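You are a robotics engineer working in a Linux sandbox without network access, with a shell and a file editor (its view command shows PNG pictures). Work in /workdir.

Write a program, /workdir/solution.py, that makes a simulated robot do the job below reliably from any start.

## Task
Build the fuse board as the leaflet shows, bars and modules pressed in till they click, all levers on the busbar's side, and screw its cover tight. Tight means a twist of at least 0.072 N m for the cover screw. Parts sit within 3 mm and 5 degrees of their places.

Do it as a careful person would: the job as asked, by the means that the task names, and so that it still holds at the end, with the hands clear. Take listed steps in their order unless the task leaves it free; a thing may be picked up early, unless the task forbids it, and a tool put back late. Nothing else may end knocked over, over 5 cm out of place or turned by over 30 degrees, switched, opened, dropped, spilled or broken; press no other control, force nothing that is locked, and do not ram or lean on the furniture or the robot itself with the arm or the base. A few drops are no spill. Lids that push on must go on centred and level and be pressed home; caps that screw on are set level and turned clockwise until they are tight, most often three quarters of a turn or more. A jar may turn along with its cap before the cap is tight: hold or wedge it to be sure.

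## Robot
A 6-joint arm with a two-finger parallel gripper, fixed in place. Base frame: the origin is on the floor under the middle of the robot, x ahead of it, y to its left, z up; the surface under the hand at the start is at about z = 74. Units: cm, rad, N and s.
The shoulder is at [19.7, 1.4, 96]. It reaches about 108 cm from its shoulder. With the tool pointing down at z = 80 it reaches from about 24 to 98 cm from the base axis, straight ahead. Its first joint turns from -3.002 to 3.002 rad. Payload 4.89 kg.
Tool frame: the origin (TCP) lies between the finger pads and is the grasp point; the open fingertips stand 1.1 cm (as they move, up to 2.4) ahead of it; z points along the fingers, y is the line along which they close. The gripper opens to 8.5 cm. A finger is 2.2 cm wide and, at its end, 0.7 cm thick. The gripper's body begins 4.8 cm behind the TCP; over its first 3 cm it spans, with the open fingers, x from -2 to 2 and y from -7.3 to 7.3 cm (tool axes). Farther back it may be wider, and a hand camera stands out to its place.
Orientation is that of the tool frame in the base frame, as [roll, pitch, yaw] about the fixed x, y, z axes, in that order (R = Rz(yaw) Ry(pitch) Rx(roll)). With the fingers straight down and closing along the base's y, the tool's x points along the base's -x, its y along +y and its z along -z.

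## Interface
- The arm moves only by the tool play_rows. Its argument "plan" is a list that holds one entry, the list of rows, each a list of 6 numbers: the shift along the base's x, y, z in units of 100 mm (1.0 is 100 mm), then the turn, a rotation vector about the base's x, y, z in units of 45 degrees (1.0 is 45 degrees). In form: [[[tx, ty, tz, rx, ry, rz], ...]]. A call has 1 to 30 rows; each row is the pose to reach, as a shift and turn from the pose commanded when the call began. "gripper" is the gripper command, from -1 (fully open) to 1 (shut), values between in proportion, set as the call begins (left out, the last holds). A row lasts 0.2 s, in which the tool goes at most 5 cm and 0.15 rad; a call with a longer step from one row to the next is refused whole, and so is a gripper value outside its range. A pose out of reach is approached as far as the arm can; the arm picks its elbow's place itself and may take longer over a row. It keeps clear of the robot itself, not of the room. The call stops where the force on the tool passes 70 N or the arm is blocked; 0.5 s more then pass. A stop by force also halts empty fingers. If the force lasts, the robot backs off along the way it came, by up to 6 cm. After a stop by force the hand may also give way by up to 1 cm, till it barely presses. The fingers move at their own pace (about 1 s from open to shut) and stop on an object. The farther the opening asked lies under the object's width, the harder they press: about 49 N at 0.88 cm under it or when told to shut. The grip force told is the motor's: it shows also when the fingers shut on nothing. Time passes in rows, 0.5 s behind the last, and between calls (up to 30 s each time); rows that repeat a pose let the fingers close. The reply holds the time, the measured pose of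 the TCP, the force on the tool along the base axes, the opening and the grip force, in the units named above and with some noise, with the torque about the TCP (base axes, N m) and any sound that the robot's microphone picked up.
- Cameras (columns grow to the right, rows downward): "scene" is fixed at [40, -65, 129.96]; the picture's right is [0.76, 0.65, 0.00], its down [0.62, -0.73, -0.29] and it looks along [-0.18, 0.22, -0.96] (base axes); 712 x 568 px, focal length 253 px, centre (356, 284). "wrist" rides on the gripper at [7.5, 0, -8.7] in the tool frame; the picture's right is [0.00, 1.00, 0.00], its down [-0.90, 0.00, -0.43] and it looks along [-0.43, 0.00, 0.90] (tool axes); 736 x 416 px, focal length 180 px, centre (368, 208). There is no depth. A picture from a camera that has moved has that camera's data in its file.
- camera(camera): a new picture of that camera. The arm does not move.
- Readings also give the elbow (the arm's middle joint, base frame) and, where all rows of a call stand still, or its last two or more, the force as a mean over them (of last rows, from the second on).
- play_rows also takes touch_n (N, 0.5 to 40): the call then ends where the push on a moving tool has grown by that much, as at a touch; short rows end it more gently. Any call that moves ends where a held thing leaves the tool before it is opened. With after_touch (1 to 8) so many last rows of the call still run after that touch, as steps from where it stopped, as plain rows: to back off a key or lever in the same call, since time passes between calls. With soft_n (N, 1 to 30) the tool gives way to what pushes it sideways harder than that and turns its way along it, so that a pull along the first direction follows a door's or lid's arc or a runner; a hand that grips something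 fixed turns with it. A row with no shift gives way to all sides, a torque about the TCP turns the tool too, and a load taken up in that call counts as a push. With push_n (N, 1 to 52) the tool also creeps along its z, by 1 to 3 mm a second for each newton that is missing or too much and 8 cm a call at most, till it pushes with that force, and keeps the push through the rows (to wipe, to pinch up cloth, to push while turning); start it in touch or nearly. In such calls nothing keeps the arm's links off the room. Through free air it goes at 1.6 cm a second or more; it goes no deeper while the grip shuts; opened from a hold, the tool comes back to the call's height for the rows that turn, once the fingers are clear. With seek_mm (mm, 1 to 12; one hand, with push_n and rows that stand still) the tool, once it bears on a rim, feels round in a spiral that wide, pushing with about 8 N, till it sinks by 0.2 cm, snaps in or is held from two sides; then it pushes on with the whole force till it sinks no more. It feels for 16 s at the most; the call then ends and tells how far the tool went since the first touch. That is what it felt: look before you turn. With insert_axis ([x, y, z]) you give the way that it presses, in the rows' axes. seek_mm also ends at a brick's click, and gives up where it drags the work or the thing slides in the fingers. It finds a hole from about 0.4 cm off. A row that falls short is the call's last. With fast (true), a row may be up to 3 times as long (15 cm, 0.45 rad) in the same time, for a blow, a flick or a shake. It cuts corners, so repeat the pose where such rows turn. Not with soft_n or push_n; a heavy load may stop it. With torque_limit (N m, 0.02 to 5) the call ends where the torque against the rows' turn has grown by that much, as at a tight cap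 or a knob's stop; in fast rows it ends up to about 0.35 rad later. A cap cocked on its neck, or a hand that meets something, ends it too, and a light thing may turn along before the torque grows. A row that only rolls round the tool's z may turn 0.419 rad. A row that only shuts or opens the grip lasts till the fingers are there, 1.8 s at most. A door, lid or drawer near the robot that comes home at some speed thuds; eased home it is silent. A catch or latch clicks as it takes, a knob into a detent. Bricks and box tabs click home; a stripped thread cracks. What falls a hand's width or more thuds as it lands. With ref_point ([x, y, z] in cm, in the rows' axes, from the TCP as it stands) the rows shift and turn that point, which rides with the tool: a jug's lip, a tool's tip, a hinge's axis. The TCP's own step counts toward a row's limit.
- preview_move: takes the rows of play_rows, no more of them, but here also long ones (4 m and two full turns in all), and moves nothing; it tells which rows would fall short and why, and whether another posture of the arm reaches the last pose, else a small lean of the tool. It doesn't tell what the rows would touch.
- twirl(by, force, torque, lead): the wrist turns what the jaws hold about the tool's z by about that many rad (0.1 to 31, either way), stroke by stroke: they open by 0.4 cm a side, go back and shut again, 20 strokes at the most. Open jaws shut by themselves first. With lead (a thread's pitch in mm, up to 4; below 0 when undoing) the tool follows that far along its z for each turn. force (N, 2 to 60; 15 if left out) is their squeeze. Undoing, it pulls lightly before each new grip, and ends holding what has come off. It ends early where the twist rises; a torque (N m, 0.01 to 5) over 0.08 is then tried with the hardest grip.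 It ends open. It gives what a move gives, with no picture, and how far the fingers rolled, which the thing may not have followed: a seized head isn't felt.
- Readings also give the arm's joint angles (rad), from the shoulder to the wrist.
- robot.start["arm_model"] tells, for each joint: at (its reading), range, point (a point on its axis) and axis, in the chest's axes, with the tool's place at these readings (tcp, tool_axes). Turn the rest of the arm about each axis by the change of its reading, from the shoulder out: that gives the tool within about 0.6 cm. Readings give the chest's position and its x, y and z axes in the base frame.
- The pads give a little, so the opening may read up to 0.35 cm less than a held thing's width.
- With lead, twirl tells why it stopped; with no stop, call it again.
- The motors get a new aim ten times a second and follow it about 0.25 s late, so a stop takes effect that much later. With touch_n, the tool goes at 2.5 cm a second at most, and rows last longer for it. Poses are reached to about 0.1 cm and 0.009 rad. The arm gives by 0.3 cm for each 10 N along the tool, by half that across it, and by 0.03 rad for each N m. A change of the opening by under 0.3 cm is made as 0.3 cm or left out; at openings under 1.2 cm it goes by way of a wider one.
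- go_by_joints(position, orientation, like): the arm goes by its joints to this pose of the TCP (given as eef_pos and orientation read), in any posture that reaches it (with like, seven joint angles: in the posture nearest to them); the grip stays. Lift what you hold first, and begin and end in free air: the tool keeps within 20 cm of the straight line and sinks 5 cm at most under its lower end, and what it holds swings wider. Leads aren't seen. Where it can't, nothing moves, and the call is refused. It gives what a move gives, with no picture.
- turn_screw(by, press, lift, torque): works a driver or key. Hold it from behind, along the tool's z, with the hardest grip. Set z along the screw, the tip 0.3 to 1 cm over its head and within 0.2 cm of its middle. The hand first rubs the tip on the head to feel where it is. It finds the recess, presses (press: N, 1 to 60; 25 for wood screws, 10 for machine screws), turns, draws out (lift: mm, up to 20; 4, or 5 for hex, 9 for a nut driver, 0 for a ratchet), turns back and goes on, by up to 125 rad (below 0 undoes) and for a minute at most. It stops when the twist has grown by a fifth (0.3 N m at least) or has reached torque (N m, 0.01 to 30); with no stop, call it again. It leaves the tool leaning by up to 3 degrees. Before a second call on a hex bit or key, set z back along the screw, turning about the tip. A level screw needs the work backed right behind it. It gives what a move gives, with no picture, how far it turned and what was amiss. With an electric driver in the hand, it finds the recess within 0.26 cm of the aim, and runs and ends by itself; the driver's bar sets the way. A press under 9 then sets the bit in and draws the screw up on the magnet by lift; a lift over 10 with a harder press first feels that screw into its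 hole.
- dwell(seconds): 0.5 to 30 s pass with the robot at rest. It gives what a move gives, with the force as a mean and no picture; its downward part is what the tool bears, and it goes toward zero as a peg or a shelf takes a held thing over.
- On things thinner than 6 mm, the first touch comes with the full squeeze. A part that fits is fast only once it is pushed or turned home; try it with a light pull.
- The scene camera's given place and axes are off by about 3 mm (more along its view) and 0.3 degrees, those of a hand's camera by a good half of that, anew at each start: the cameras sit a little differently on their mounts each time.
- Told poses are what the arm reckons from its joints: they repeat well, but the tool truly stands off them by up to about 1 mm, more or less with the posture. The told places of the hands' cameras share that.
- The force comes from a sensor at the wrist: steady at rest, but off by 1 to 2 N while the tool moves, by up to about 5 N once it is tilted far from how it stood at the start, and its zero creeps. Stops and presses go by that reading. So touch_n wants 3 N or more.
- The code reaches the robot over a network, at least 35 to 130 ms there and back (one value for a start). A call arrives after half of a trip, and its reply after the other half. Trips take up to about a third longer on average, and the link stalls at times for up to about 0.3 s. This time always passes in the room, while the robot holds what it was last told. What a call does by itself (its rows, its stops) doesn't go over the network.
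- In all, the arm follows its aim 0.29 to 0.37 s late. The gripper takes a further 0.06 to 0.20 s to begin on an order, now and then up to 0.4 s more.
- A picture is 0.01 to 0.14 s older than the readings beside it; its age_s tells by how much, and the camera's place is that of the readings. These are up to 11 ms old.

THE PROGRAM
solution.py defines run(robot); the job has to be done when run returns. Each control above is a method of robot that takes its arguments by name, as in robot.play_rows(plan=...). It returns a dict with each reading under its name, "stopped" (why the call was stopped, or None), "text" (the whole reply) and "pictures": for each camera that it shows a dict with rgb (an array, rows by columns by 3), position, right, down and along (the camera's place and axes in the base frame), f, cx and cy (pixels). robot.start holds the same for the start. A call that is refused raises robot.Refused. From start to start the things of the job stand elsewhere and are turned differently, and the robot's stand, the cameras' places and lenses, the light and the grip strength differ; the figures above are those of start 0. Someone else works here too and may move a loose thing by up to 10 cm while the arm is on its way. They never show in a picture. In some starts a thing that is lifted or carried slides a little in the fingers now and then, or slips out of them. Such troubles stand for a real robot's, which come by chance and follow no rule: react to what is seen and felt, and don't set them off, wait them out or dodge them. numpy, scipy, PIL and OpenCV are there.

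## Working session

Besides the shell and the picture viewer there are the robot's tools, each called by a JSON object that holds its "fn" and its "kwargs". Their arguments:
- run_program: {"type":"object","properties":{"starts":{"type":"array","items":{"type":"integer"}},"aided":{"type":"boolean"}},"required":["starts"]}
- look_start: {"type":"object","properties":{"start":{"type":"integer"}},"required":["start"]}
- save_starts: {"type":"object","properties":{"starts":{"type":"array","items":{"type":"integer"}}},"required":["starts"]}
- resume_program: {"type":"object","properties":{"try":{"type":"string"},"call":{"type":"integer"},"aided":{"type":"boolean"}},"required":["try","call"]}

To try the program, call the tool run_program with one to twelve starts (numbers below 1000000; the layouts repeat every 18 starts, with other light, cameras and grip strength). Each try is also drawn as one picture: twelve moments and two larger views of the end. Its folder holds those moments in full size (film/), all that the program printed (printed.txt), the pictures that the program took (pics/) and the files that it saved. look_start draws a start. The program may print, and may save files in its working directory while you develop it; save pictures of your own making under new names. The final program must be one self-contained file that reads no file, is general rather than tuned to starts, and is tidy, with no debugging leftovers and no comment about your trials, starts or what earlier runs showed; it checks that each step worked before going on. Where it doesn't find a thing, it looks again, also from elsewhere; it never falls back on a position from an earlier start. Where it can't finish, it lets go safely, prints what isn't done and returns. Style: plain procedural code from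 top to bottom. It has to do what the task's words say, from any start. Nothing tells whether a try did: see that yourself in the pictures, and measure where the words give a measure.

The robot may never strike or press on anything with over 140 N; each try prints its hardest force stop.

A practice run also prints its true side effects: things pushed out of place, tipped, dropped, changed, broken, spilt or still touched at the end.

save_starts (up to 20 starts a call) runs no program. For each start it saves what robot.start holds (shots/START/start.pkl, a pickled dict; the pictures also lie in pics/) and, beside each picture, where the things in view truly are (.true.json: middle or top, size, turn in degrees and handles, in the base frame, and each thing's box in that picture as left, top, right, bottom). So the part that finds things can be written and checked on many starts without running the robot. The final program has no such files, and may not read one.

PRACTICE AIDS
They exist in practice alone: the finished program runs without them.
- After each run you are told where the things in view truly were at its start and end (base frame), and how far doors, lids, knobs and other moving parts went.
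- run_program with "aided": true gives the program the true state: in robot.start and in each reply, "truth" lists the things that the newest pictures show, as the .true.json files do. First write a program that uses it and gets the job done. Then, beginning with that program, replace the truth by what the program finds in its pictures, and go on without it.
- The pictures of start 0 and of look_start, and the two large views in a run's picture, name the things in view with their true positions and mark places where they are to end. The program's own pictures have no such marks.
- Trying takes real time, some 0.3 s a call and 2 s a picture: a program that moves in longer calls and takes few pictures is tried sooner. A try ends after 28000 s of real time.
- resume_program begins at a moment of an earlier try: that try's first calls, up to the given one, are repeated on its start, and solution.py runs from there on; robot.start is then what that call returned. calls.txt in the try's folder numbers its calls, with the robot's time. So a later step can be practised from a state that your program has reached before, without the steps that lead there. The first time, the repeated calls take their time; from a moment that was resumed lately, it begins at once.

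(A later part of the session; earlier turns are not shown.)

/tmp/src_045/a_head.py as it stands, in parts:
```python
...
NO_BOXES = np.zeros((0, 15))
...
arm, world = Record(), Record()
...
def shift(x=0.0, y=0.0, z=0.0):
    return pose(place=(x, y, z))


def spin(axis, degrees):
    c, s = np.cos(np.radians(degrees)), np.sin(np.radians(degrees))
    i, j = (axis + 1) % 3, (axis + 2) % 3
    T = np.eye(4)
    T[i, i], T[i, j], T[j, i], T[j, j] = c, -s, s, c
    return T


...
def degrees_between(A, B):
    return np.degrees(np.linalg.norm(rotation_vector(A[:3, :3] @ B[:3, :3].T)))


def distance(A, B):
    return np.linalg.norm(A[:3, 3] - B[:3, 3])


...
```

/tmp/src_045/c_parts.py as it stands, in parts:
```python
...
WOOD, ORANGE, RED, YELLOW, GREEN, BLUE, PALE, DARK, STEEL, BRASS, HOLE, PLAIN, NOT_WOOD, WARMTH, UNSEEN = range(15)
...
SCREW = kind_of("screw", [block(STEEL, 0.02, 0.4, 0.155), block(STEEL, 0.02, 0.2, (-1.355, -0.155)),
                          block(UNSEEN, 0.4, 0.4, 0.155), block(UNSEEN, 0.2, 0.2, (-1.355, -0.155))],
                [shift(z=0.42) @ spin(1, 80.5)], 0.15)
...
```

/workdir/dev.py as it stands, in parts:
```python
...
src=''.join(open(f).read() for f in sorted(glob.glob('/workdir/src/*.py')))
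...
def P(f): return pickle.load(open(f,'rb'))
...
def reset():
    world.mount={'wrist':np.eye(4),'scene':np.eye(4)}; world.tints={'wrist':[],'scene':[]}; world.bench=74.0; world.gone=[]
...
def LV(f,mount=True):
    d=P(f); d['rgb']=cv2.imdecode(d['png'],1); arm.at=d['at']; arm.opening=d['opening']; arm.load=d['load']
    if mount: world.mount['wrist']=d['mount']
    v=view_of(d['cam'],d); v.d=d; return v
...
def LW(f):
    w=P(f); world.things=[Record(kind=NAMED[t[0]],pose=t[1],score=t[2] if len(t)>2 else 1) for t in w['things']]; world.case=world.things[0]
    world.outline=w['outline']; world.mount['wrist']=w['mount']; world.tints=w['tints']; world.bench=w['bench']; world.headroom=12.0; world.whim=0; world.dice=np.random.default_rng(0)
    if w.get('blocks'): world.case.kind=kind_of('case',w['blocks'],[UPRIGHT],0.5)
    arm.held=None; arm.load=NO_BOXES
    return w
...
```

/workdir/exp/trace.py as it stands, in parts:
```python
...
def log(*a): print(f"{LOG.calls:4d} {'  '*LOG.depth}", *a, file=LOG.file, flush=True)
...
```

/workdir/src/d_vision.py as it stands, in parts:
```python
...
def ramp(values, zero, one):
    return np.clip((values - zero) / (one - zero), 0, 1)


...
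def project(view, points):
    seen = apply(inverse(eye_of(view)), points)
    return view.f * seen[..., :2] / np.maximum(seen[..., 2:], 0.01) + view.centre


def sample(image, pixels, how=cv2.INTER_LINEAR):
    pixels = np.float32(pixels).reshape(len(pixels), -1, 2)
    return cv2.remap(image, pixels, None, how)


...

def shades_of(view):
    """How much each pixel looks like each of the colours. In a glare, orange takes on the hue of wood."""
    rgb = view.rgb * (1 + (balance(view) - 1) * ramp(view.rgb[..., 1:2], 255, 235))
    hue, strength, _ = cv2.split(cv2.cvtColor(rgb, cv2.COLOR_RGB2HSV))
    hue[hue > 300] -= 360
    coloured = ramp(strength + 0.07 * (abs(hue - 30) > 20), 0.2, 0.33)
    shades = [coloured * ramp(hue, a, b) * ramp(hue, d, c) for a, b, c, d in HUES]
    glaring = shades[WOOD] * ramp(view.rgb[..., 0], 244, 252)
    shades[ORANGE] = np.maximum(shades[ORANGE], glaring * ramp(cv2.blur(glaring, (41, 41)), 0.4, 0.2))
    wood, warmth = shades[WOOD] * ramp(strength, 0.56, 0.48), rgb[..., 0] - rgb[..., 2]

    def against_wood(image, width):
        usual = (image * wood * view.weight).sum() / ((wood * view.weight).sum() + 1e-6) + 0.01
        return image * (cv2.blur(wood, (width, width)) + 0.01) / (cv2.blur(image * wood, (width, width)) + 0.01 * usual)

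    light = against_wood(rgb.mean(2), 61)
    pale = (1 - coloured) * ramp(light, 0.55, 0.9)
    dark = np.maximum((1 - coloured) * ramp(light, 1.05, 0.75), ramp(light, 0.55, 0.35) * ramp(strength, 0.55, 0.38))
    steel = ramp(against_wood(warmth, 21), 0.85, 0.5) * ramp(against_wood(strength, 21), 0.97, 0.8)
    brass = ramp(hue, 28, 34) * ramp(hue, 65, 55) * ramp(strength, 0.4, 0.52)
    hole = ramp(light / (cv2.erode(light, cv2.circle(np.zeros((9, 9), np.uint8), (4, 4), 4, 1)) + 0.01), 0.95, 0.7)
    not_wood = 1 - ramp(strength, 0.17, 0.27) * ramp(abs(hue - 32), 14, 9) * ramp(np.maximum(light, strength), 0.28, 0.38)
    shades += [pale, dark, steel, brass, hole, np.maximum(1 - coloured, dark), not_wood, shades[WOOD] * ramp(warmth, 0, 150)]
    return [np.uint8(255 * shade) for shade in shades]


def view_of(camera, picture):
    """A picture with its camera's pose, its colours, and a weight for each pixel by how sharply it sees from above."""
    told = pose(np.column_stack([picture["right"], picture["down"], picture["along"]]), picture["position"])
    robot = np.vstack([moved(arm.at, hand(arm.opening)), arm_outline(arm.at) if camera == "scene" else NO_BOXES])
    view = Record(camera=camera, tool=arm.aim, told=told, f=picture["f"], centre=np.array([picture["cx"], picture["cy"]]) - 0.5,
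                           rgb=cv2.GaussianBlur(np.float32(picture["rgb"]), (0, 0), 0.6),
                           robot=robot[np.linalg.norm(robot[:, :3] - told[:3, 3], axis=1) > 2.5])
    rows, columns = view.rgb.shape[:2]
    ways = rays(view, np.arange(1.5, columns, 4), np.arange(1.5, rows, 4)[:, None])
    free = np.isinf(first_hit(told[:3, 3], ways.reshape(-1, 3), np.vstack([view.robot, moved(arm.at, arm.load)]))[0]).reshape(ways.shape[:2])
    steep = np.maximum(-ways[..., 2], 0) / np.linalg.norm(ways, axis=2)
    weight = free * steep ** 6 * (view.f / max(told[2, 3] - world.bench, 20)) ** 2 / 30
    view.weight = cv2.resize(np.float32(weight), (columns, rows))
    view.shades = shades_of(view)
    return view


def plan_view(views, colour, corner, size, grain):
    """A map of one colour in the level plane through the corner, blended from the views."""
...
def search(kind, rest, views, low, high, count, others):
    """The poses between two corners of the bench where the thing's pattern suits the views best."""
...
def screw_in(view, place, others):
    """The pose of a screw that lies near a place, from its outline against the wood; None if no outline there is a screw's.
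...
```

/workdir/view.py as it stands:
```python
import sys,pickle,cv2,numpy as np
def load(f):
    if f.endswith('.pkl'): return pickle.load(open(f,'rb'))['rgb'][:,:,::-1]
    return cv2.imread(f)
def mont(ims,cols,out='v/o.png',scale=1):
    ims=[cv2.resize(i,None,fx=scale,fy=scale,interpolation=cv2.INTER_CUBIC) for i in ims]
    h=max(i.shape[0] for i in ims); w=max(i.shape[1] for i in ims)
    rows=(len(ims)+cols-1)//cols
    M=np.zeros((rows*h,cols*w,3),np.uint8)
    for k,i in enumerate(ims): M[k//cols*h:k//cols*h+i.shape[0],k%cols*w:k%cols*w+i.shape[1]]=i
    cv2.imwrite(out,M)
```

View /workdir/v/o.png

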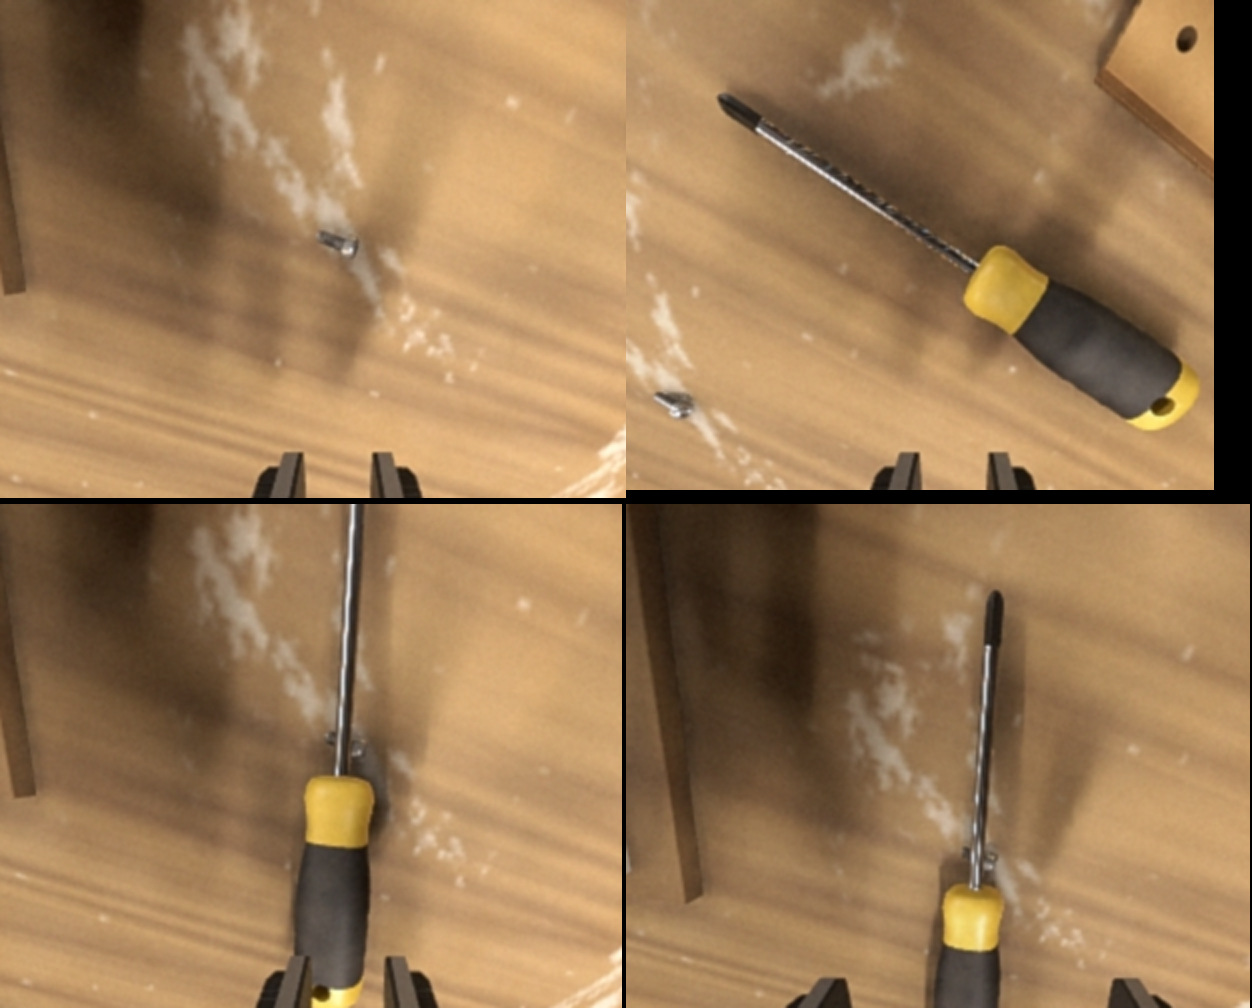

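```bash
cd /workdir && cat t68.py; echo ------; cat t64.py; echo -----; ls -la screwmaps.pkl; grep -l screwmaps *.py; sed -n 70,90p dev.py; du -sh runs; df -h . | tail -1
```

```text
from dev import *
D=P('screwmaps.pkl'); E=[]
for k,d in enumerate(D):
    reset(); LW(d['state']); world.tints=P(d['f'])['tints']; v=LV(d['f']); t0=time.time(); T=screw_in(v,d['place'],NO_BOXES)
    if (T is not None)!=d['true']: print('wrong',k,d['true'])
    if T is not None and d['T'] is not None: E.append((distance(T,d['T']),degrees_between(T,d['T'])))
print(np.max(E,0),time.time()-t0)
ims=[]
for dr,w in surveys(('runs/043_start103',)):
    p=np.array([79.5,10.4,74.3]); box=p+np.array([[-5,-5,0],[5,5,0],[5,-5,0],[-5,5,0]])
    for v in sorted(world.views,key=lambda v:-sample(v.weight,project(v,p[None]))[0,0])[:3]:
        print(sample(v.weight,project(v,p[None]))[0,0]); ims+=[cv2.resize(i,(200,200)) for i in (crop(v,box,3,2),cropsh(v,STEEL,box,3,2))]
mont(ims,6)
------
from dev import *
from multiprocessing import Pool
def true_screws():
    L={3:[np.array([95.9,-.6])],13:[np.array([79.5,10.4])]}
    for dr in sorted(glob.glob('runs/04[1-9]_*')):
        st=sorted(glob.glob(dr+'/state_00*')); n=int(dr.split('start')[1])%18
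        for t in P(st[0])['things'] if st else []:
            p=apply(t[1],SCREW.middle)[:2]
            if t[0]=='screw' and all(np.linalg.norm(p-q)>2 for q in L.setdefault(n,[])): L[n].append(p)
    return L
L=true_screws()
def one(dr):
    exec(__import__('os').environ.get('PRE',''),globals())
    for dr,w in surveys((dr,)):
        n=int(dr.split('start')[1])%18; world.things=[t for t in world.things if t.kind is not SCREW]
        r=find(SCREW,world.views,*bench_bounds(3),obstacles(),12); out=[]
        for p in L.get(n,[]):
            m=[(k,round(float(s),2)) for k,(s,T) in enumerate(r) if np.linalg.norm(middle_of(Record(kind=SCREW,pose=T))[:2]-p)<1.5]
            out.append(m[0] if m else None)
        return dr.split('start')[1],n,out
if __name__=='__main__':
    print({n:[p.round(0).tolist() for p in v] for n,v in sorted(L.items())})
    drs=[d for a in sys.argv[1:] for d in sorted(glob.glob('runs/'+a))]
    with Pool(2) as p: R=[r for r in p.map(one,drs,1) if r]
    print(' | '.join(f"{a}/{n} {o}" for a,n,o in sorted(R,key=lambda r:r[1])))
-----
-rw-r--r-- 1 agent agent 20737946 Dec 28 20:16 screwmaps.pkl
t66.py
t67.py
t68.py
        st=sorted(glob.glob(dr+'/state_00*'))
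        if not st or not glob.glob(dr+'/view_010*'): continue
        reset(); w=LW(st[0]); s=P(f"/workdir/shots/{int(dr.split('start')[1])%18}/start.pkl")
        arm.base=np.array(s['chest position'])+6*np.array(s['chest axes'][0])
        world.views=[start_view(dr,c) for c in ('scene','wrist')]
        for f in sorted(glob.glob(dr+'/view_*'))[:26]:
            d=P(f)
            if abs(np.linalg.norm(d['at'][:3,2]-(0,0,-1)))<0.65 and d['position'][2]-74>32.5 and not d.get('held'): world.views.append(LV(f,False))
        yield dr,w
12G	runs
/dev/vda        252G   14G   69G  17% /
```

```bash
cd /workdir && cat > t77.py <<'E'
from dev import *
import re
D=[]
for dr in sorted(glob.glob('runs/03[3-9]_*')+glob.glob('runs/04[0-9]_*')):
    try: L=open(dr+'/log.txt').read().split('\n')
    except: continue
    st=sorted(glob.glob(dr+'/state_*'))
    if not st: continue
    seen=[]
    for l in L:
        m=re.search(r'confirm screw (True|False) view (\d+)',l)
        if not m: continue
        f=f'{dr}/view_{int(m[2]):03d}.pkl'
        try: d=P(f)
        except: continue
        eye=np.array(d['position']); back=-d['at'][:3,2]; place=eye-back*((eye[2]-74.4)/back[2])
        if abs(np.linalg.norm(eye-place)-16)>6.5 or d['cam']!='wrist': continue
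        if any(np.linalg.norm(place-p)<0.7 for p in seen): continue
        seen.append(place)
        D.append(dict(f=f,state=st[0],place=place,said=m[1]=='True'))
print(len(D),sum(d['said'] for d in D))
def rect(v,place,half=2.4,grain=0.04,h=0.33):
    g=(np.indices((int(2*half/grain),)*2).T)*grain-half+place[:2]
    return sample(v.rgb,project(v,np.dstack([g,np.full(g.shape[:2],74+h)])),cv2.INTER_CUBIC)
for d in D:
    reset(); LW(d['state']); world.tints=P(d['f'])['tints']; v=LV(d['f'])
    T=screw_in(v,d['place'],NO_BOXES); d['T']=T
    d['im']=np.uint8(np.clip(rect(v,d['place']),0,255))
pickle.dump(D,open('screws.pkl','wb'))
print(sum(d['T'] is not None for d in D))
E
time python t77.py
```

```text
234 137
137
real	1m0.427s
user	0m59.459s
sys	0m0.636s
```

```bash
cd /workdir && cat > t78.py <<'E'
from dev import *
D=P('screws.pkl')
def tile(k,d):
    im=cv2.resize(d['im'][:,:,::-1],(96,96),interpolation=cv2.INTER_AREA).copy(); cv2.putText(im,str(k),(1,10),0,0.35,(255,255,0),1); return im
w=sys.argv[1]=='1'
mont([tile(k,d) for k,d in enumerate(D) if (d['T'] is not None)==w],14)
E
python t78.py 1; cp v/o.png v/o1.png; python t78.py 0
```

```text
(no output)
```

View /workdir/v/o1.png

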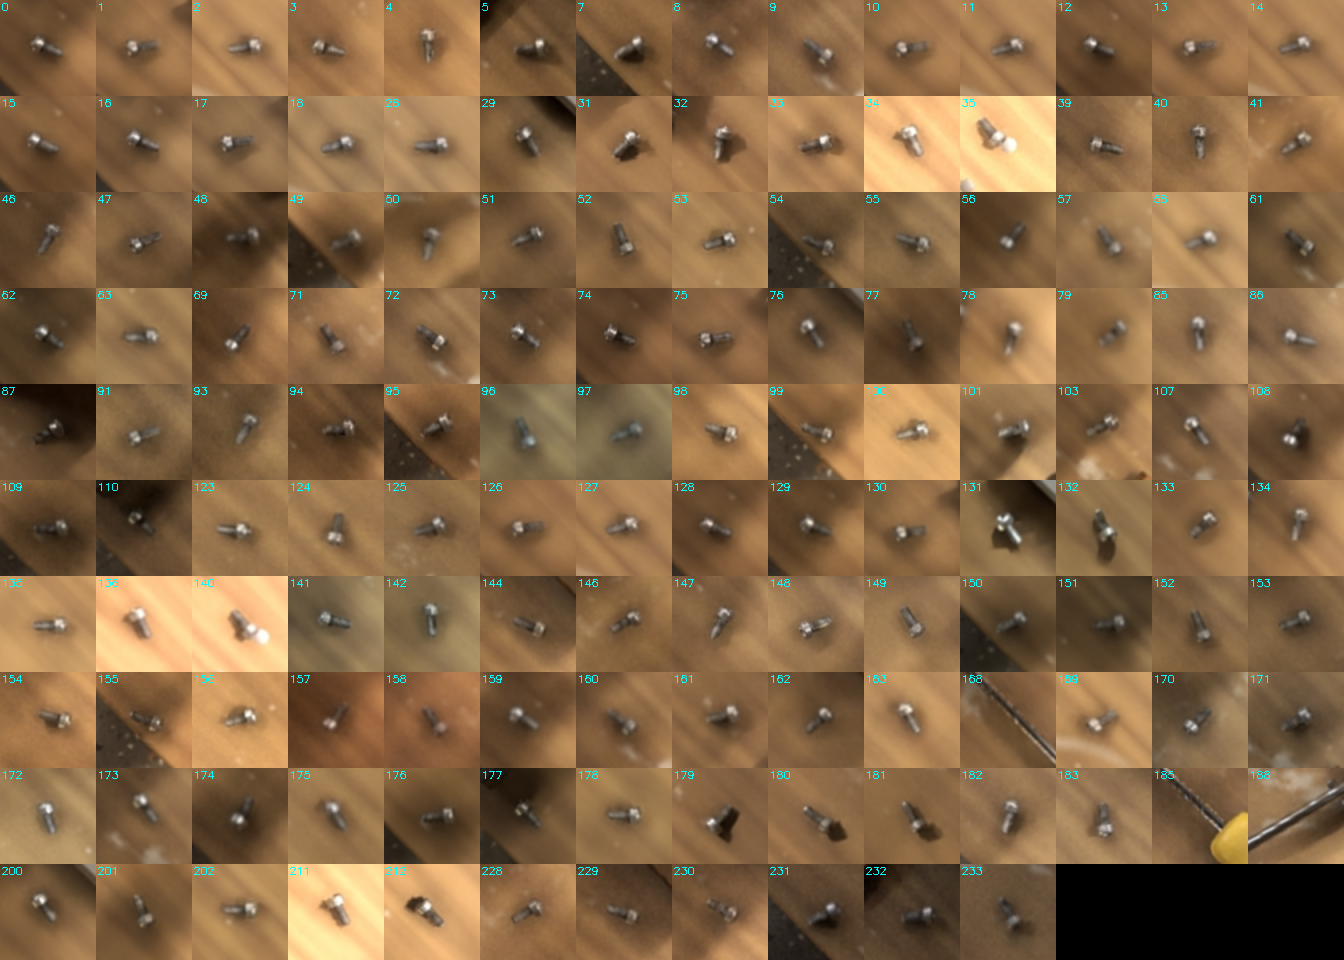

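View /workdir/v/o.png

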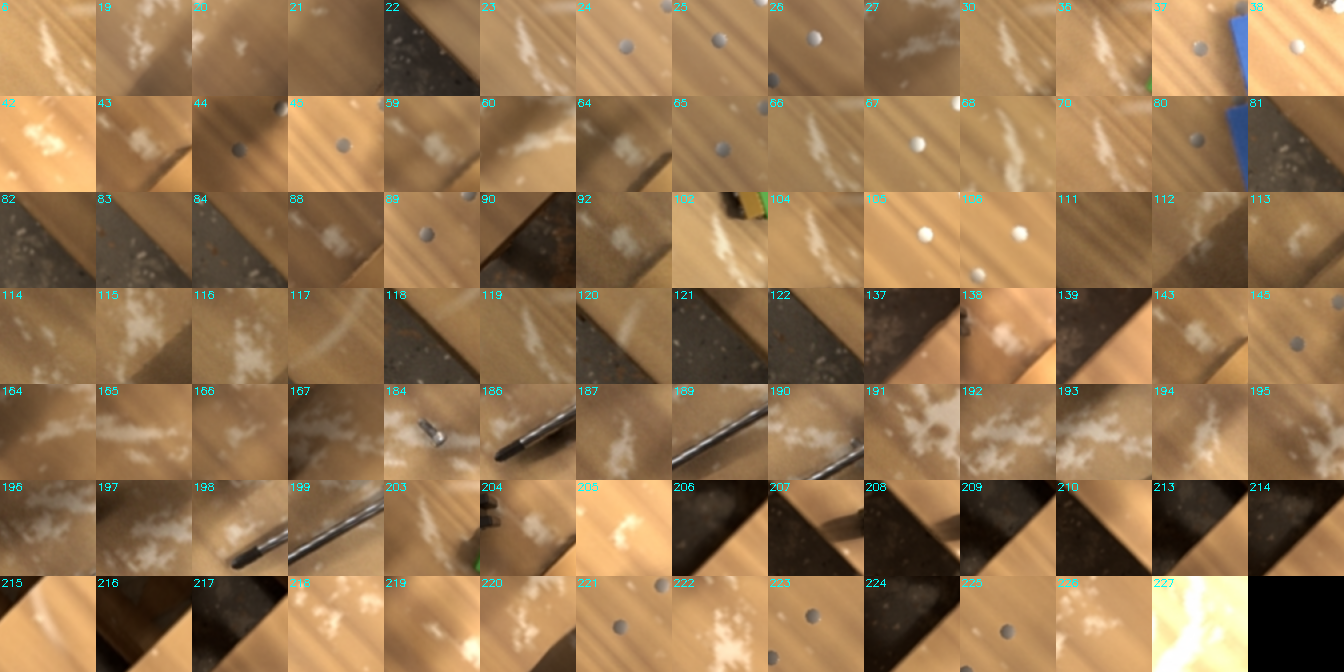

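```bash
cd /workdir && cp -r src /tmp/src_046 && cat > t79.py <<'E'
from dev import *
import inspect,os
from multiprocessing import Pool
D=P('screws.pkl')
for k,d in enumerate(D): d['true']=(d['T'] is not None and k not in (168,185,188)) or k==184
S0=src[src.index('def shades_of'):src.index('def view_of')]
def variant(text):
    exec(S0.replace("    brass = ramp",text+"\n    brass = ramp"),globals())
def score(view,place):
    low, grain, fits = place[:2] - 3.6, 0.04, []
    steel, grid = plan_view([view], STEEL, np.r_[low, world.bench + 0.33], (180, 180), grain), (np.indices((61, 61)).T - 30) * grain
    for yaw in range(0, 360, 4):
        x, y = np.moveaxis(grid @ spin(2, yaw)[:2, :2], -1, 0)
        off = np.minimum(0.36 * (np.hypot((x - 0.5) / 0.34, y / 0.42) - 1), np.maximum(abs(x + 0.2) - 0.56, abs(y) - 0.23))
        inside, ring = ramp(off, 0.04, -0.04), ramp(off, -0.04, 0.04) * ramp(off, 0.24, 0.16)
        _, score, _, cell = cv2.minMaxLoc(cv2.filter2D(steel, -1, inside / inside.sum() - ring / ring.sum())[30:-30, 30:-30])
        fits.append((score, low + grain * np.add(cell, 30), yaw))
    s,m,yaw=max(fits,key=lambda f:f[0])
    return s,shift(*m, world.bench) @ spin(2, yaw) @ SCREW.rests[0]
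VAR=[a for a in sys.argv[1:]]
def one(k):
    d=D[k]; out=[]
    for t in VAR:
        variant("    "+t)
        reset(); LW(d['state']); world.tints=P(d['f'])['tints']; v=LV(d['f'])
        s,T=score(v,d['place'])
        out.append((s,)+((distance(T,d['T']),degrees_between(T,d['T'])) if d['T'] is not None else (0,0)))
    return out
with Pool(2) as p: R=np.array(p.map(one,range(len(D))))
tr=np.array([d['true'] for d in D])
for j,t in enumerate(VAR):
    r=R[:,j]; o=np.argsort(r[:,0])
    print(t); print('  true low',[(int(k),round(r[k,0],2)) for k in o if tr[k]][:7],'184:',round(r[184,0],2)); print('  false high',[(int(k),round(r[k,0],2)) for k in o[::-1] if not tr[k]][:10])
    print('  err',np.percentile(r[tr,1],[50,95,100]).round(2),np.percentile(r[tr,2],[50,95,100]).round(0))
E
time python t79.py "pass" "steel *= 1 - 0.5 * ramp(against_wood(rgb.mean(2), 21), 1.0, 1.15)" "steel *= ramp(cv2.erode(against_wood(rgb.mean(2), 21), None), 1.05, 0.9)" "steel *= ramp(cv2.erode(against_wood(rgb.mean(2), 21), None, iterations=2), 0.98, 0.85)" 2>&1 | sed 's/np.float64//g'
```

```text
pass
  true low [(184, (0.49)), (131, (0.64)), (35, (0.69)), (87, (0.7)), (140, (0.7)), (110, (0.7)), (107, (0.73))] 184: 0.49
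  false high [(185, (0.65)), (168, (0.65)), (104, (0.63)), (6, (0.63)), (119, (0.63)), (66, (0.62)), (188, (0.62)), (38, (0.61)), (189, (0.61)), (198, (0.61))]
  err [0. 0. 0.] [0. 0. 0.]
steel *= 1 - 0.5 * ramp(against_wood(rgb.mean(2), 21), 1.0, 1.15)
  true low [(184, (0.49)), (131, (0.64)), (35, (0.69)), (87, (0.7)), (140, (0.7)), (110, (0.7)), (107, (0.73))] 184: 0.49
  false high [(185, (0.65)), (168, (0.65)), (104, (0.63)), (6, (0.63)), (119, (0.63)), (66, (0.62)), (188, (0.62)), (38, (0.61)), (189, (0.61)), (198, (0.61))]
  err [0. 0. 0.] [0. 0. 0.]
steel *= ramp(cv2.erode(against_wood(rgb.mean(2), 21), None), 1.05, 0.9)
  true low [(184, (0.49)), (131, (0.64)), (35, (0.69)), (87, (0.7)), (140, (0.7)), (110, (0.7)), (107, (0.73))] 184: 0.49
  false high [(185, (0.65)), (168, (0.65)), (104, (0.63)), (6, (0.63)), (119, (0.63)), (66, (0.62)), (188, (0.62)), (38, (0.61)), (189, (0.61)), (198, (0.61))]
  err [0. 0. 0.] [0. 0. 0.]
steel *= ramp(cv2.erode(against_wood(rgb.mean(2), 21), None, iterations=2), 0.98, 0.85)
  true low [(184, (0.49)), (131, (0.64)), (35, (0.69)), (87, (0.7)), (140, (0.7)), (110, (0.7)), (107, (0.73))] 184: 0.49
  false high [(185, (0.65)), (168, (0.65)), (104, (0.63)), (6, (0.63)), (119, (0.63)), (66, (0.62)), (188, (0.62)), (38, (0.61)), (189, (0.61)), (198, (0.61))]
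  err [0. 0. 0.] [0. 0. 0.]
real	1m54.779s
user	3m42.517s
sys	0m2.403s
```

```bash
cd /workdir && sed -i 's/^import inspect,os/import inspect,os,dev/; s/text+"\\n    brass = ramp"),globals())/text+"\\n    brass = ramp"),dev.__dict__)/' t79.py && python - <<'E'
s=open('t79.py').read()
s=s.replace("""    for t in VAR:
        variant("    "+t)
        reset(); LW(d['state']); world.tints=P(d['f'])['tints']; v=LV(d['f'])
""","""    reset(); LW(d['state']); world.tints=P(d['f'])['tints']; v=LV(d['f'])
    for t in VAR:
        variant("    "+t); world.tints=P(d['f'])['tints']; v.shades=dev.shades_of(v)
""").replace("range(0, 360, 4)","range(0, 360, 6)")
open('t79.py','w').write(s)
E
time OMP_NUM_THREADS=1 python t79.py "steel *= 1 - 0.5 * ramp(against_wood(rgb.mean(2), 21), 1.0, 1.15)" "steel *= ramp(cv2.erode(against_wood(rgb.mean(2), 21), None), 1.05, 0.9)" "steel *= ramp(cv2.erode(against_wood(rgb.mean(2), 21), None, iterations=2), 0.98, 0.85)"  2>&1 | sed 's/np.float64//g'
```

```text
steel *= 1 - 0.5 * ramp(against_wood(rgb.mean(2), 21), 1.0, 1.15)
  true low [(131, (0.34)), (159, (0.4)), (184, (0.42)), (76, (0.44)), (182, (0.45)), (229, (0.47)), (200, (0.48))] 184: 0.42
  false high [(217, (0.6)), (213, (0.6)), (209, (0.6)), (80, (0.57)), (37, (0.57)), (90, (0.56)), (185, (0.54)), (168, (0.51)), (139, (0.51)), (118, (0.5))]
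  err [0.04 0.11 3.73] [  2.   4. 170.]
steel *= ramp(cv2.erode(against_wood(rgb.mean(2), 21), None), 1.05, 0.9)
  true low [(131, (0.33)), (151, (0.36)), (182, (0.37)), (159, (0.38)), (15, (0.4)), (73, (0.4)), (229, (0.41))] 184: 0.55
  false high [(185, (0.63)), (217, (0.61)), (213, (0.61)), (209, (0.6)), (199, (0.57)), (37, (0.57)), (90, (0.57)), (189, (0.57)), (168, (0.56)), (80, (0.55))]
  err [0.04 1.18 4.1 ] [  2. 165. 178.]
steel *= ramp(cv2.erode(against_wood(rgb.mean(2), 21), None, iterations=2), 0.98, 0.85)
  true low [(131, (0.47)), (151, (0.5)), (159, (0.51)), (15, (0.51)), (129, (0.52)), (174, (0.53)), (182, (0.54))] 184: 0.55
  false high [(168, (0.66)), (185, (0.65)), (189, (0.62)), (217, (0.61)), (213, (0.6)), (198, (0.6)), (209, (0.6)), (199, (0.59)), (188, (0.59)), (37, (0.56))]
  err [0.04 0.18 1.32] [  2.   6. 176.]
real	1m5.284s
user	2m1.656s
sys	0m4.963s
```

```bash
cd /workdir && cat > t80.py <<'E'
from dev import *
from multiprocessing import Pool
D=P('screws.pkl')
for k,d in enumerate(D): d['true']=(d['T'] is not None and k not in (168,185,188)) or k==184
def one(k):
    d=D[k]; reset(); LW(d['state']); world.tints=P(d['f'])['tints']; v=LV(d['f'])
    low,grain=d['place'][:2]-3.6,0.04
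    steel=plan_view([v], STEEL, np.r_[low, world.bench + 0.33], (180, 180), grain)
    g=(np.indices((180,180)).T)*grain+low
    rgb=sample(v.rgb,project(v,np.dstack([g,np.full((180,180),world.bench+0.33)])))
    return dict(steel=steel,rgb=rgb,low=low,true=d['true'],T=d['T'],outline=world.outline)
with Pool(2) as p: M=p.map(one,range(len(D)))
pickle.dump(M,open('screwmaps2.pkl','wb'))
E
OMP_NUM_THREADS=1 python t80.py; cat > t81.py <<'E'
from dev import *
from multiprocessing import Pool
M=P('screwmaps2.pkl')
grain=0.04; grid=(np.indices((61, 61)).T - 30) * grain
def one(k):
    m=M[k]; steel=m['steel']; light=m['rgb'].mean(2); rel=light/cv2.medianBlur(np.uint8(light),61); fits=[]
    dark=np.float32(ramp(rel,1.1,0.95))
    for yaw in range(0,360,6):
        x, y = np.moveaxis(grid @ spin(2, yaw)[:2, :2], -1, 0)
        h,s=0.36 * (np.hypot((x - 0.5) / 0.34, y / 0.42) - 1), np.maximum(abs(x + 0.2) - 0.56, abs(y) - 0.23)
        off=np.minimum(h,s)
        head,shank,ring=ramp(h,0.04,-0.04),ramp(s,0.04,-0.04)*(x<0.1),ramp(off, -0.04, 0.04) * ramp(off, 0.24, 0.16)
        f=lambda im,w: cv2.filter2D(im,-1,w/w.sum())[30:-30,30:-30]
        H,S,R,RD=f(steel,head),f(steel,shank),f(steel,ring),f(steel*dark,ring)
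        tot=(H+S)/2-R
        j,i=np.unravel_index(tot.argmax(),tot.shape); w=rel[j:j+61,i:i+61]
        fits.append((tot[j,i],H[j,i],S[j,i],R[j,i],RD[j,i],np.percentile(w[off<0.2],15),np.percentile(w[shank>.5],25),np.percentile(w[off<0],15),np.percentile(w[off<0],90),
          cv2.pointPolygonTest(m['outline'],tuple(m['low']+grain*np.array([i+30,j+30])),True)))
    return max(fits)
with Pool(2) as p: R=np.array(p.map(one,range(len(M))))
tr=np.array([m['true'] for m in M]); np.set_printoptions(precision=2,suppress=True,linewidth=200)
print('tot H S R RD near15 shank25 in15 in90 inside')
print(np.percentile(R[tr],[0,2,10,50,90,98,100],axis=0))
print(184,R[184])
for k in np.argsort(-R[:,0]):
    if not tr[k] and R[k,0]>0.42 and R[k,2]>0.5: print(k,R[k])
E
OMP_NUM_THREADS=1 python t81.py
```

```text
tot H S R RD near15 shank25 in15 in90 inside
[[ 0.48  0.7   0.45  0.04  0.    0.43  0.54  0.53  1.12  0.51]
 [ 0.69  0.77  0.77  0.07  0.05  0.52  0.58  0.58  1.15  1.03]
 [ 0.74  0.86  0.84  0.09  0.07  0.63  0.67  0.64  1.24  2.69]
 [ 0.78  0.92  0.9   0.13  0.11  0.73  0.75  0.74  1.5   7.65]
 [ 0.79  0.96  0.94  0.19  0.16  0.81  0.89  0.86  1.99 16.79]
 [ 0.8   0.97  0.96  0.22  0.19  0.86  1.    0.94  2.45 25.4 ]
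 [ 0.8   0.99  0.99  0.35  0.21  1.02  1.15  1.14  2.79 31.82]]
184 [ 0.48  0.7   0.45  0.09  0.    1.02  1.15  1.14  1.3  26.14]
185 [ 0.65  0.7   0.85  0.13  0.07  0.74  0.73  0.64  1.39 14.75]
168 [ 0.65  0.79  0.98  0.23  0.07  0.8   0.92  0.8   1.55 11.64]
188 [ 0.62  0.78  0.89  0.21  0.13  0.47  0.63  0.46  1.53 23.01]
104 [0.62 0.82 0.79 0.19 0.01 1.   1.17 1.16 1.32 5.5 ]
6 [0.62 0.82 0.83 0.21 0.   1.02 1.21 1.19 1.35 4.76]
119 [0.61 0.8  0.78 0.18 0.   1.02 1.23 1.2  1.37 4.4 ]
189 [ 0.61  0.68  0.88  0.17  0.09  0.56  0.57  0.55  1.8  20.84]
66 [0.61 0.78 0.77 0.17 0.   1.02 1.22 1.19 1.38 4.54]
38 [0.61 0.94 0.98 0.35 0.27 0.72 0.72 0.76 1.27 1.02]
198 [ 0.6   0.71  0.91  0.21  0.18  0.63  0.64  0.63  1.29 21.  ]
209 [ 0.6   0.85  0.84  0.25  0.14  0.86  0.95  0.93  1.2  -0.48]
217 [ 0.6   0.82  0.89  0.26  0.14  0.84  0.93  0.87  1.1  -0.5 ]
205 [ 0.59  0.82  0.76  0.2   0.01  1.01  1.09  1.08  1.21 30.78]
199 [ 0.59  0.83  0.91  0.28  0.16  0.46  0.63  0.48  1.28 23.  ]
70 [0.58 0.73 0.72 0.14 0.   1.02 1.22 1.19 1.38 4.2 ]
213 [ 0.58  0.79  0.82  0.22  0.09  0.8   0.94  0.83  1.13 -0.46]
186 [ 0.58  0.79  0.82  0.23  0.16  0.68  0.71  0.64  1.32 22.81]
23 [0.57 0.74 0.7  0.15 0.   1.02 1.22 1.2  1.39 4.14]
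80 [0.57 0.89 0.52 0.13 0.1  0.91 0.97 0.85 1.06 5.51]
36 [0.57 0.68 0.7  0.12 0.   1.03 1.27 1.21 1.41 4.63]
102 [0.57 0.7  0.63 0.09 0.   1.02 1.22 1.19 1.36 4.38]
165 [ 0.56  0.75  0.77  0.2   0.    1.01  1.26  1.19  1.34 27.8 ]
193 [ 0.56  0.88  0.74  0.25  0.01  1.01  1.17  1.16  1.27 24.63]
90 [ 0.55  0.84  0.87  0.31  0.27  0.56  0.94  0.91  1.02 -1.03]
197 [ 0.54  0.73  0.65  0.15  0.01  0.97  1.12  1.1   1.22 24.56]
88 [0.53 0.86 0.62 0.21 0.   1.06 1.23 1.24 1.48 6.34]
219 [0.53 0.85 0.88 0.33 0.01 1.03 1.12 1.11 1.24 6.34]
190 [ 0.53  0.84  0.58  0.18  0.01  1.01  1.15  1.13  1.27 24.68]
143 [0.52 0.82 0.64 0.2  0.   1.05 1.19 1.2  1.4  6.1 ]
204 [0.52 0.79 0.62 0.19 0.01 1.01 1.12 1.14 1.32 6.16]
43 [0.52 0.84 0.6  0.2  0.   1.05 1.17 1.21 1.41 6.28]
192 [ 0.52  0.82  0.61  0.2   0.01  0.99  1.17  1.12  1.29 24.6 ]
60 [ 0.52  0.68  0.59  0.12  0.    1.01  1.17  1.13  1.25 23.51]
30 [0.52 0.67 0.57 0.1  0.   1.02 1.2  1.19 1.37 4.61]
64 [0.51 0.74 0.66 0.18 0.   1.05 1.22 1.21 1.39 6.19]
139 [ 0.51  0.54  0.75  0.14  0.13  0.74  0.75  0.74  0.95 -0.66]
42 [ 0.5   0.9   0.9   0.4   0.01  1.02  1.12  1.12  1.23 14.  ]
118 [ 0.5   0.85  0.94  0.4   0.36  0.83  0.9   0.9   0.99 -0.95]
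92 [0.49 0.78 0.55 0.18 0.   1.04 1.21 1.21 1.43 6.26]
121 [ 0.48  0.9   0.97  0.45  0.38  0.85  0.95  0.93  1.04 -1.05]
68 [ 0.48  0.81  0.77  0.31  0.02  1.02  1.2   1.19  1.31 13.3 ]
137 [ 0.47  0.52  0.74  0.16  0.15  0.83  0.86  0.81  0.93 -0.63]
203 [0.46 0.54 0.5  0.07 0.   1.   1.19 1.17 1.36 4.54]
59 [0.46 0.7  0.51 0.15 0.   1.05 1.22 1.2  1.34 6.21]
222 [ 0.46  0.86  0.77  0.36  0.    1.05  1.14  1.14  1.23 17.99]
115 [ 0.45  0.93  0.76  0.39  0.01  1.04  1.17  1.16  1.26 17.17]
196 [ 0.45  0.56  0.56  0.11  0.01  0.97  1.14  1.1   1.23 24.55]
116 [ 0.45  0.94  0.77  0.41  0.01  1.05  1.19  1.18  1.29 17.15]
112 [ 0.44  0.93  0.75  0.41  0.01  1.04  1.2   1.18  1.29 17.13]
```

```bash
cd /workdir && cat > t81.py <<'E'
from dev import *
from multiprocessing import Pool
M=P('screwmaps2.pkl')
grain=0.04; grid=(np.indices((61, 61)).T - 30) * grain
A=float(sys.argv[1])
def one(k):
    m=M[k]; steel=m['steel']; light=m['rgb'].mean(2); rel=light/cv2.medianBlur(np.uint8(light),61); fits=[]
    dark=np.float32(ramp(rel,1.1,0.95))
    for yaw in range(0,360,6):
        x, y = np.moveaxis(grid @ spin(2, yaw)[:2, :2], -1, 0)
        h,s=0.36 * (np.hypot((x - 0.5) / 0.34, y / 0.42) - 1), np.maximum(abs(x + 0.2) - 0.56, abs(y) - 0.23)
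        off=np.minimum(h,s)
        head,shank,ring=ramp(h,0.04,-0.04),ramp(s,0.04,-0.04)*(x<0.1),ramp(off, -0.04, 0.04) * ramp(off, 0.24, 0.16)
        f=lambda im,w: cv2.filter2D(im,-1,w/w.sum())[30:-30,30:-30]
        H,S,R,RD,D=f(steel,head),f(steel,shank),f(steel,ring),f(steel*dark,ring),f(steel*dark,ramp(off,0.1,0.0))
        tot=(np.minimum(H,S)-A*R-(1-A)*RD)*ramp(D,0.05,0.2)
        j,i=np.unravel_index(tot.argmax(),tot.shape); w=rel[j:j+61,i:i+61]; mid=m['low']+grain*np.array([i+30,j+30])
        T=shift(*mid,74)@spin(2,yaw)@SCREW.rests[0]
        fits.append((tot[j,i],H[j,i],S[j,i],R[j,i],RD[j,i],D[j,i],cv2.pointPolygonTest(m['outline'],tuple(mid),True),yaw,*((distance(T,m['T']),degrees_between(T,m['T'])) if m['T'] is not None else (0,0))))
    return max(fits)
with Pool(2) as p: R=np.array(p.map(one,range(len(M))))
tr=np.array([m['true'] for m in M]); np.set_printoptions(precision=2,suppress=True,linewidth=200)
print('tot H S R RD D inside')
print(np.percentile(R[tr],[0,2,10,50,98,100],axis=0))
print(184,R[184]); print([(int(k),R[k,0].round(2).item()) for k in np.argsort(R[:,0]) if tr[k]][:5])
for k in np.argsort(-R[:,0]):
    if not tr[k] and R[k,0]>0.4: print(k,R[k])
E
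OMP_NUM_THREADS=1 python t81.py 0.5;OMP_NUM_THREADS=1 python t81.py 1
```

```text
tot H S R RD D inside
[[  0.58   0.76   0.75   0.05   0.03   0.17   0.54   0.     0.     0.  ]
 [  0.67   0.81   0.8    0.08   0.05   0.23   0.89   0.     0.     0.  ]
 [  0.74   0.85   0.85   0.09   0.07   0.31   2.68  22.8    0.     0.  ]
 [  0.77   0.91   0.91   0.13   0.11   0.48   7.65 216.     0.04   2.  ]
 [  0.8    0.96   0.95   0.26   0.19   0.63  25.4  354.     0.09   6.  ]
 [  0.81   0.97   0.96   0.42   0.21   0.65  31.82 354.     0.29 162.  ]]
184 [  0.58   0.88   0.87   0.42   0.17   0.27  26.69 138.     0.     0.  ]
[(184, 0.58), (131, 0.59), (35, 0.66), (87, 0.68), (229, 0.68)]
38 [  0.66   0.93   0.93   0.34   0.18   0.4    0.9  222.     0.     0.  ]
168 [ 0.65  0.81  0.98  0.25  0.07  0.25 11.64 42.    0.06  2.  ]
188 [  0.65   0.89   0.89   0.36   0.13   0.37  26.62 318.     3.72   6.  ]
209 [  0.65   0.85   0.84   0.25   0.14   0.44  -0.48 312.     0.     0.  ]
213 [  0.64   0.8    0.8    0.23   0.1    0.57  -0.43 306.     0.     0.  ]
217 [  0.62   0.83   0.86   0.27   0.15   0.57  -0.47 306.     0.     0.  ]
199 [  0.61   0.83   0.9    0.27   0.15   0.43  22.94 324.     0.     0.  ]
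189 [  0.61   0.77   0.83   0.21   0.12   0.38  22.96 324.     0.     0.  ]
185 [ 0.6   0.7   0.85  0.13  0.07  0.42 14.75 42.    0.02  2.  ]
186 [  0.59   0.79   0.82   0.23   0.16   0.41  22.81 324.     0.     0.  ]
190 [  0.59   0.89   0.91   0.43   0.17   0.37  26.54 318.     0.     0.  ]
90 [  0.56   0.85   0.85   0.31   0.26   0.68  -1.05 132.     0.     0.  ]
198 [  0.53   0.72   0.89   0.21   0.17   0.49  20.92 330.     0.     0.  ]
121 [  0.52   0.87   0.86   0.41   0.27   0.61  -0.99 216.     0.     0.  ]
118 [ 0.5   0.91  0.92  0.43  0.39  0.81 -0.98 48.    0.    0.  ]
191 [  0.49   0.85   0.85   0.56   0.16   0.2   18.76 348.     0.     0.  ]
122 [  0.49   0.97   0.97   0.66   0.31   0.55  -0.68 216.     0.     0.  ]
84 [  0.48   0.96   0.96   0.65   0.32   0.47  -0.2  216.     0.     0.  ]
196 [  0.47   0.74   0.79   0.32   0.22   0.47  22.54 324.     0.     0.  ]
83 [  0.47   0.96   0.96   0.65   0.34   0.5   -0.27 216.     0.     0.  ]
227 [  0.46   0.99   0.98   0.75   0.28   0.27  21.34 264.     0.     0.  ]
139 [  0.46   0.58   0.6    0.12   0.11   0.5   -0.66 138.     0.     0.  ]
80 [  0.46   0.64   0.61   0.19   0.11   0.47   5.13 330.     0.     0.  ]
120 [ 0.46  0.91  0.93  0.55  0.36  0.74 -0.8  54.    0.    0.  ]
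204 [  0.43   0.74   0.62   0.22   0.18   0.53   4.32 156.     0.     0.  ]
22 [ 0.41  0.96  0.96  0.62  0.48  0.7  -0.66 54.    0.    0.  ]
37 [  0.41   0.65   0.61   0.2    0.19   0.54   5.13 180.     0.     0.  ]
81 [  0.41   0.97   0.95   0.65   0.44   0.69  -0.37 216.     0.     0.  ]
82 [ 0.4   0.98  0.96  0.65  0.45  0.88 -0.43 54.    0.    0.  ]
tot H S R RD D inside
[[  0.45   0.76   0.75   0.05   0.04   0.17   0.54   0.     0.     0.  ]
 [  0.64   0.81   0.8    0.08   0.05   0.23   1.     0.     0.     0.  ]
 [  0.72   0.85   0.85   0.09   0.07   0.31   2.68  32.4    0.     0.  ]
 [  0.76   0.91   0.91   0.13   0.11   0.48   7.65 216.     0.02   2.  ]
 [  0.79   0.96   0.95   0.26   0.2    0.63  25.4  354.     0.08   4.  ]
 [  0.8    0.97   0.97   0.41   0.26   0.65  31.82 354.     0.73  12.  ]]
184 [  0.45   0.86   0.87   0.41   0.17   0.25  26.66 138.     0.     0.  ]
[(184, 0.45), (131, 0.46), (35, 0.63), (140, 0.64), (87, 0.66)]
209 [  0.59   0.85   0.84   0.25   0.14   0.44  -0.48 312.     0.     0.  ]
38 [ 0.59  0.94  0.98  0.35  0.27  0.36  1.02 42.    0.    0.  ]
188 [  0.59   0.79   0.81   0.2    0.12   0.35  23.91 156.     0.24 168.  ]
185 [ 0.58  0.7   0.85  0.13  0.07  0.42 14.75 42.    0.02  2.  ]
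213 [  0.57   0.8    0.8    0.23   0.1    0.57  -0.43 306.     0.     0.  ]
189 [  0.57   0.77   0.83   0.21   0.12   0.38  22.96 324.     0.     0.  ]
217 [  0.57   0.84   0.88   0.28   0.16   0.57  -0.5  306.     0.     0.  ]
168 [ 0.56  0.81  0.98  0.25  0.07  0.25 11.64 42.    0.06  2.  ]
186 [  0.56   0.79   0.82   0.23   0.16   0.41  22.81 324.     0.     0.  ]
199 [  0.56   0.83   0.88   0.27   0.16   0.42  22.91 324.     0.     0.  ]
90 [  0.54   0.84   0.84   0.29   0.26   0.66  -1.03 132.     0.     0.  ]
198 [  0.52   0.67   0.74   0.15   0.14   0.47  20.18 330.     0.     0.  ]
118 [ 0.48  0.91  0.92  0.43  0.39  0.81 -0.98 48.    0.    0.  ]
190 [  0.48   0.68   0.78   0.2    0.08   0.31  24.36 150.     0.     0.  ]
121 [  0.46   0.86   0.87   0.4    0.29   0.59  -0.99 216.     0.     0.  ]
139 [  0.45   0.58   0.6    0.12   0.11   0.5   -0.66 138.     0.     0.  ]
80 [  0.43   0.66   0.62   0.19   0.13   0.44   5.33 180.     0.     0.  ]
196 [  0.42   0.74   0.79   0.32   0.22   0.47  22.54 324.     0.     0.  ]
204 [  0.41   0.74   0.62   0.22   0.18   0.53   4.32 156.     0.     0.  ]
37 [  0.4    0.65   0.61   0.2    0.19   0.54   5.13 180.     0.     0.  ]
```

```bash
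cd /workdir && cat ed.py && (time OMP_NUM_THREADS=1 python t64.py '04[1-6]_*' | tail -1 | cut -c1-3000) 2>&1
```

```text
def sub(f,a,b):
    f=f if '/' in f else __import__('glob').glob(f'/workdir/src/{f}_*')[0]
    s=open(f).read(); assert s.count(a)==1,(f,a,s.count(a)); open(f,'w').write(s.replace(a,b))
def put_def(f,name,text):
    """replace a whole top-level function"""
    import re
    f=f if '/' in f else __import__('glob').glob(f'/workdir/src/{f}_*')[0]
    s=open(f).read(); m=re.search(r'^def '+name+r'\(.*?(?=\n\n\n|\n*\Z)',s,re.S|re.M); assert m,name
    open(f,'w').write(s[:m.start()]+text.strip('\n')+s[m.end():] if text else s[:m.start()-3]+s[m.end():])
72/0 [(0, 0.58), (1, 0.53)] | 90/0 [(0, 0.62), (1, 0.6)] | 108/0 [(0, 0.53), (1, 0.32)] | 73/1 [(0, 0.52), (2, 0.25), (1, 0.28)] | 91/1 [(0, 0.54), (2, 0.26), (1, 0.4)] | 109/1 [(0, 0.72), (3, 0.29), (1, 0.6)] | 127/1 [(0, 0.6), (8, 0.18), (1, 0.45)] | 74/2 [(0, 0.59), (1, 0.54)] | 92/2 [(1, 0.2), (0, 0.23)] | 110/2 [(0, 0.58), (1, 0.46)] | 75/3 [(1, 0.35), (0, 0.5)] | 93/3 [None, None] | 111/3 [(5, 0.14), (0, 0.35)] | 76/4 [(0, 0.59), (1, 0.51)] | 94/4 [(1, 0.31), (0, 0.42)] | 112/4 [(0, 0.59), (1, 0.57)] | 77/5 [(0, 0.36), (1, 0.27)] | 95/5 [(0, 0.5), (1, 0.37)] | 113/5 [(0, 0.55), (1, 0.54)] | 131/5 [(0, 0.48), (1, 0.46)] | 78/6 [(0, 0.49), (1, 0.4)] | 96/6 [(1, 0.36), (0, 0.38)] | 114/6 [(0, 0.61), (1, 0.55)] | 79/7 [(1, 0.26), (0, 0.29)] | 97/7 [(0, 0.62), (1, 0.61)] | 115/7 [(1, 0.37), (0, 0.51)] | 133/7 [(1, 0.48), (0, 0.52)] | 80/8 [(1, 0.54), (0, 0.58)] | 98/8 [(1, 0.45), (0, 0.48)] | 116/8 [(1, 0.56), (0, 0.64)] | 81/9 [(1, 0.4), (0, 0.45)] | 99/9 [(1, 0.45), (0, 0.51)] | 117/9 [(1, 0.52), (0, 0.52)] | 82/10 [(0, 0.39), (1, 0.27)] | 100/10 [(0, 0.51), (2, 0.32)] | 118/10 [(0, 0.32), (2, 0.21)] | 83/11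 [(0, 0.51), (1, 0.45)] | 101/11 [(0, 0.63), (1, 0.59)] | 119/11 [(1, 0.34), (0, 0.39)] | 102/12 [(1, 0.38), (2, 0.28), (0, 0.42)] | 120/12 [(0, 0.42), (2, 0.3), (1, 0.39)] | 103/13 [None, (0, 0.38)] | 121/13 [(0, 0.55), (1, 0.54)] | 104/14 [(0, 0.52), (1, 0.43)] | 122/14 [(0, 0.35), (1, 0.31)] | 105/15 [(1, 0.44), (0, 0.51)] | 123/15 [(0, 0.6), (1, 0.5)] | 124/16 [(0, 0.5), (1, 0.46)] | 125/17 [(0, 0.53), (1, 0.5)]

real	1m17.151s
user	2m30.569s
sys	0m1.176s
```

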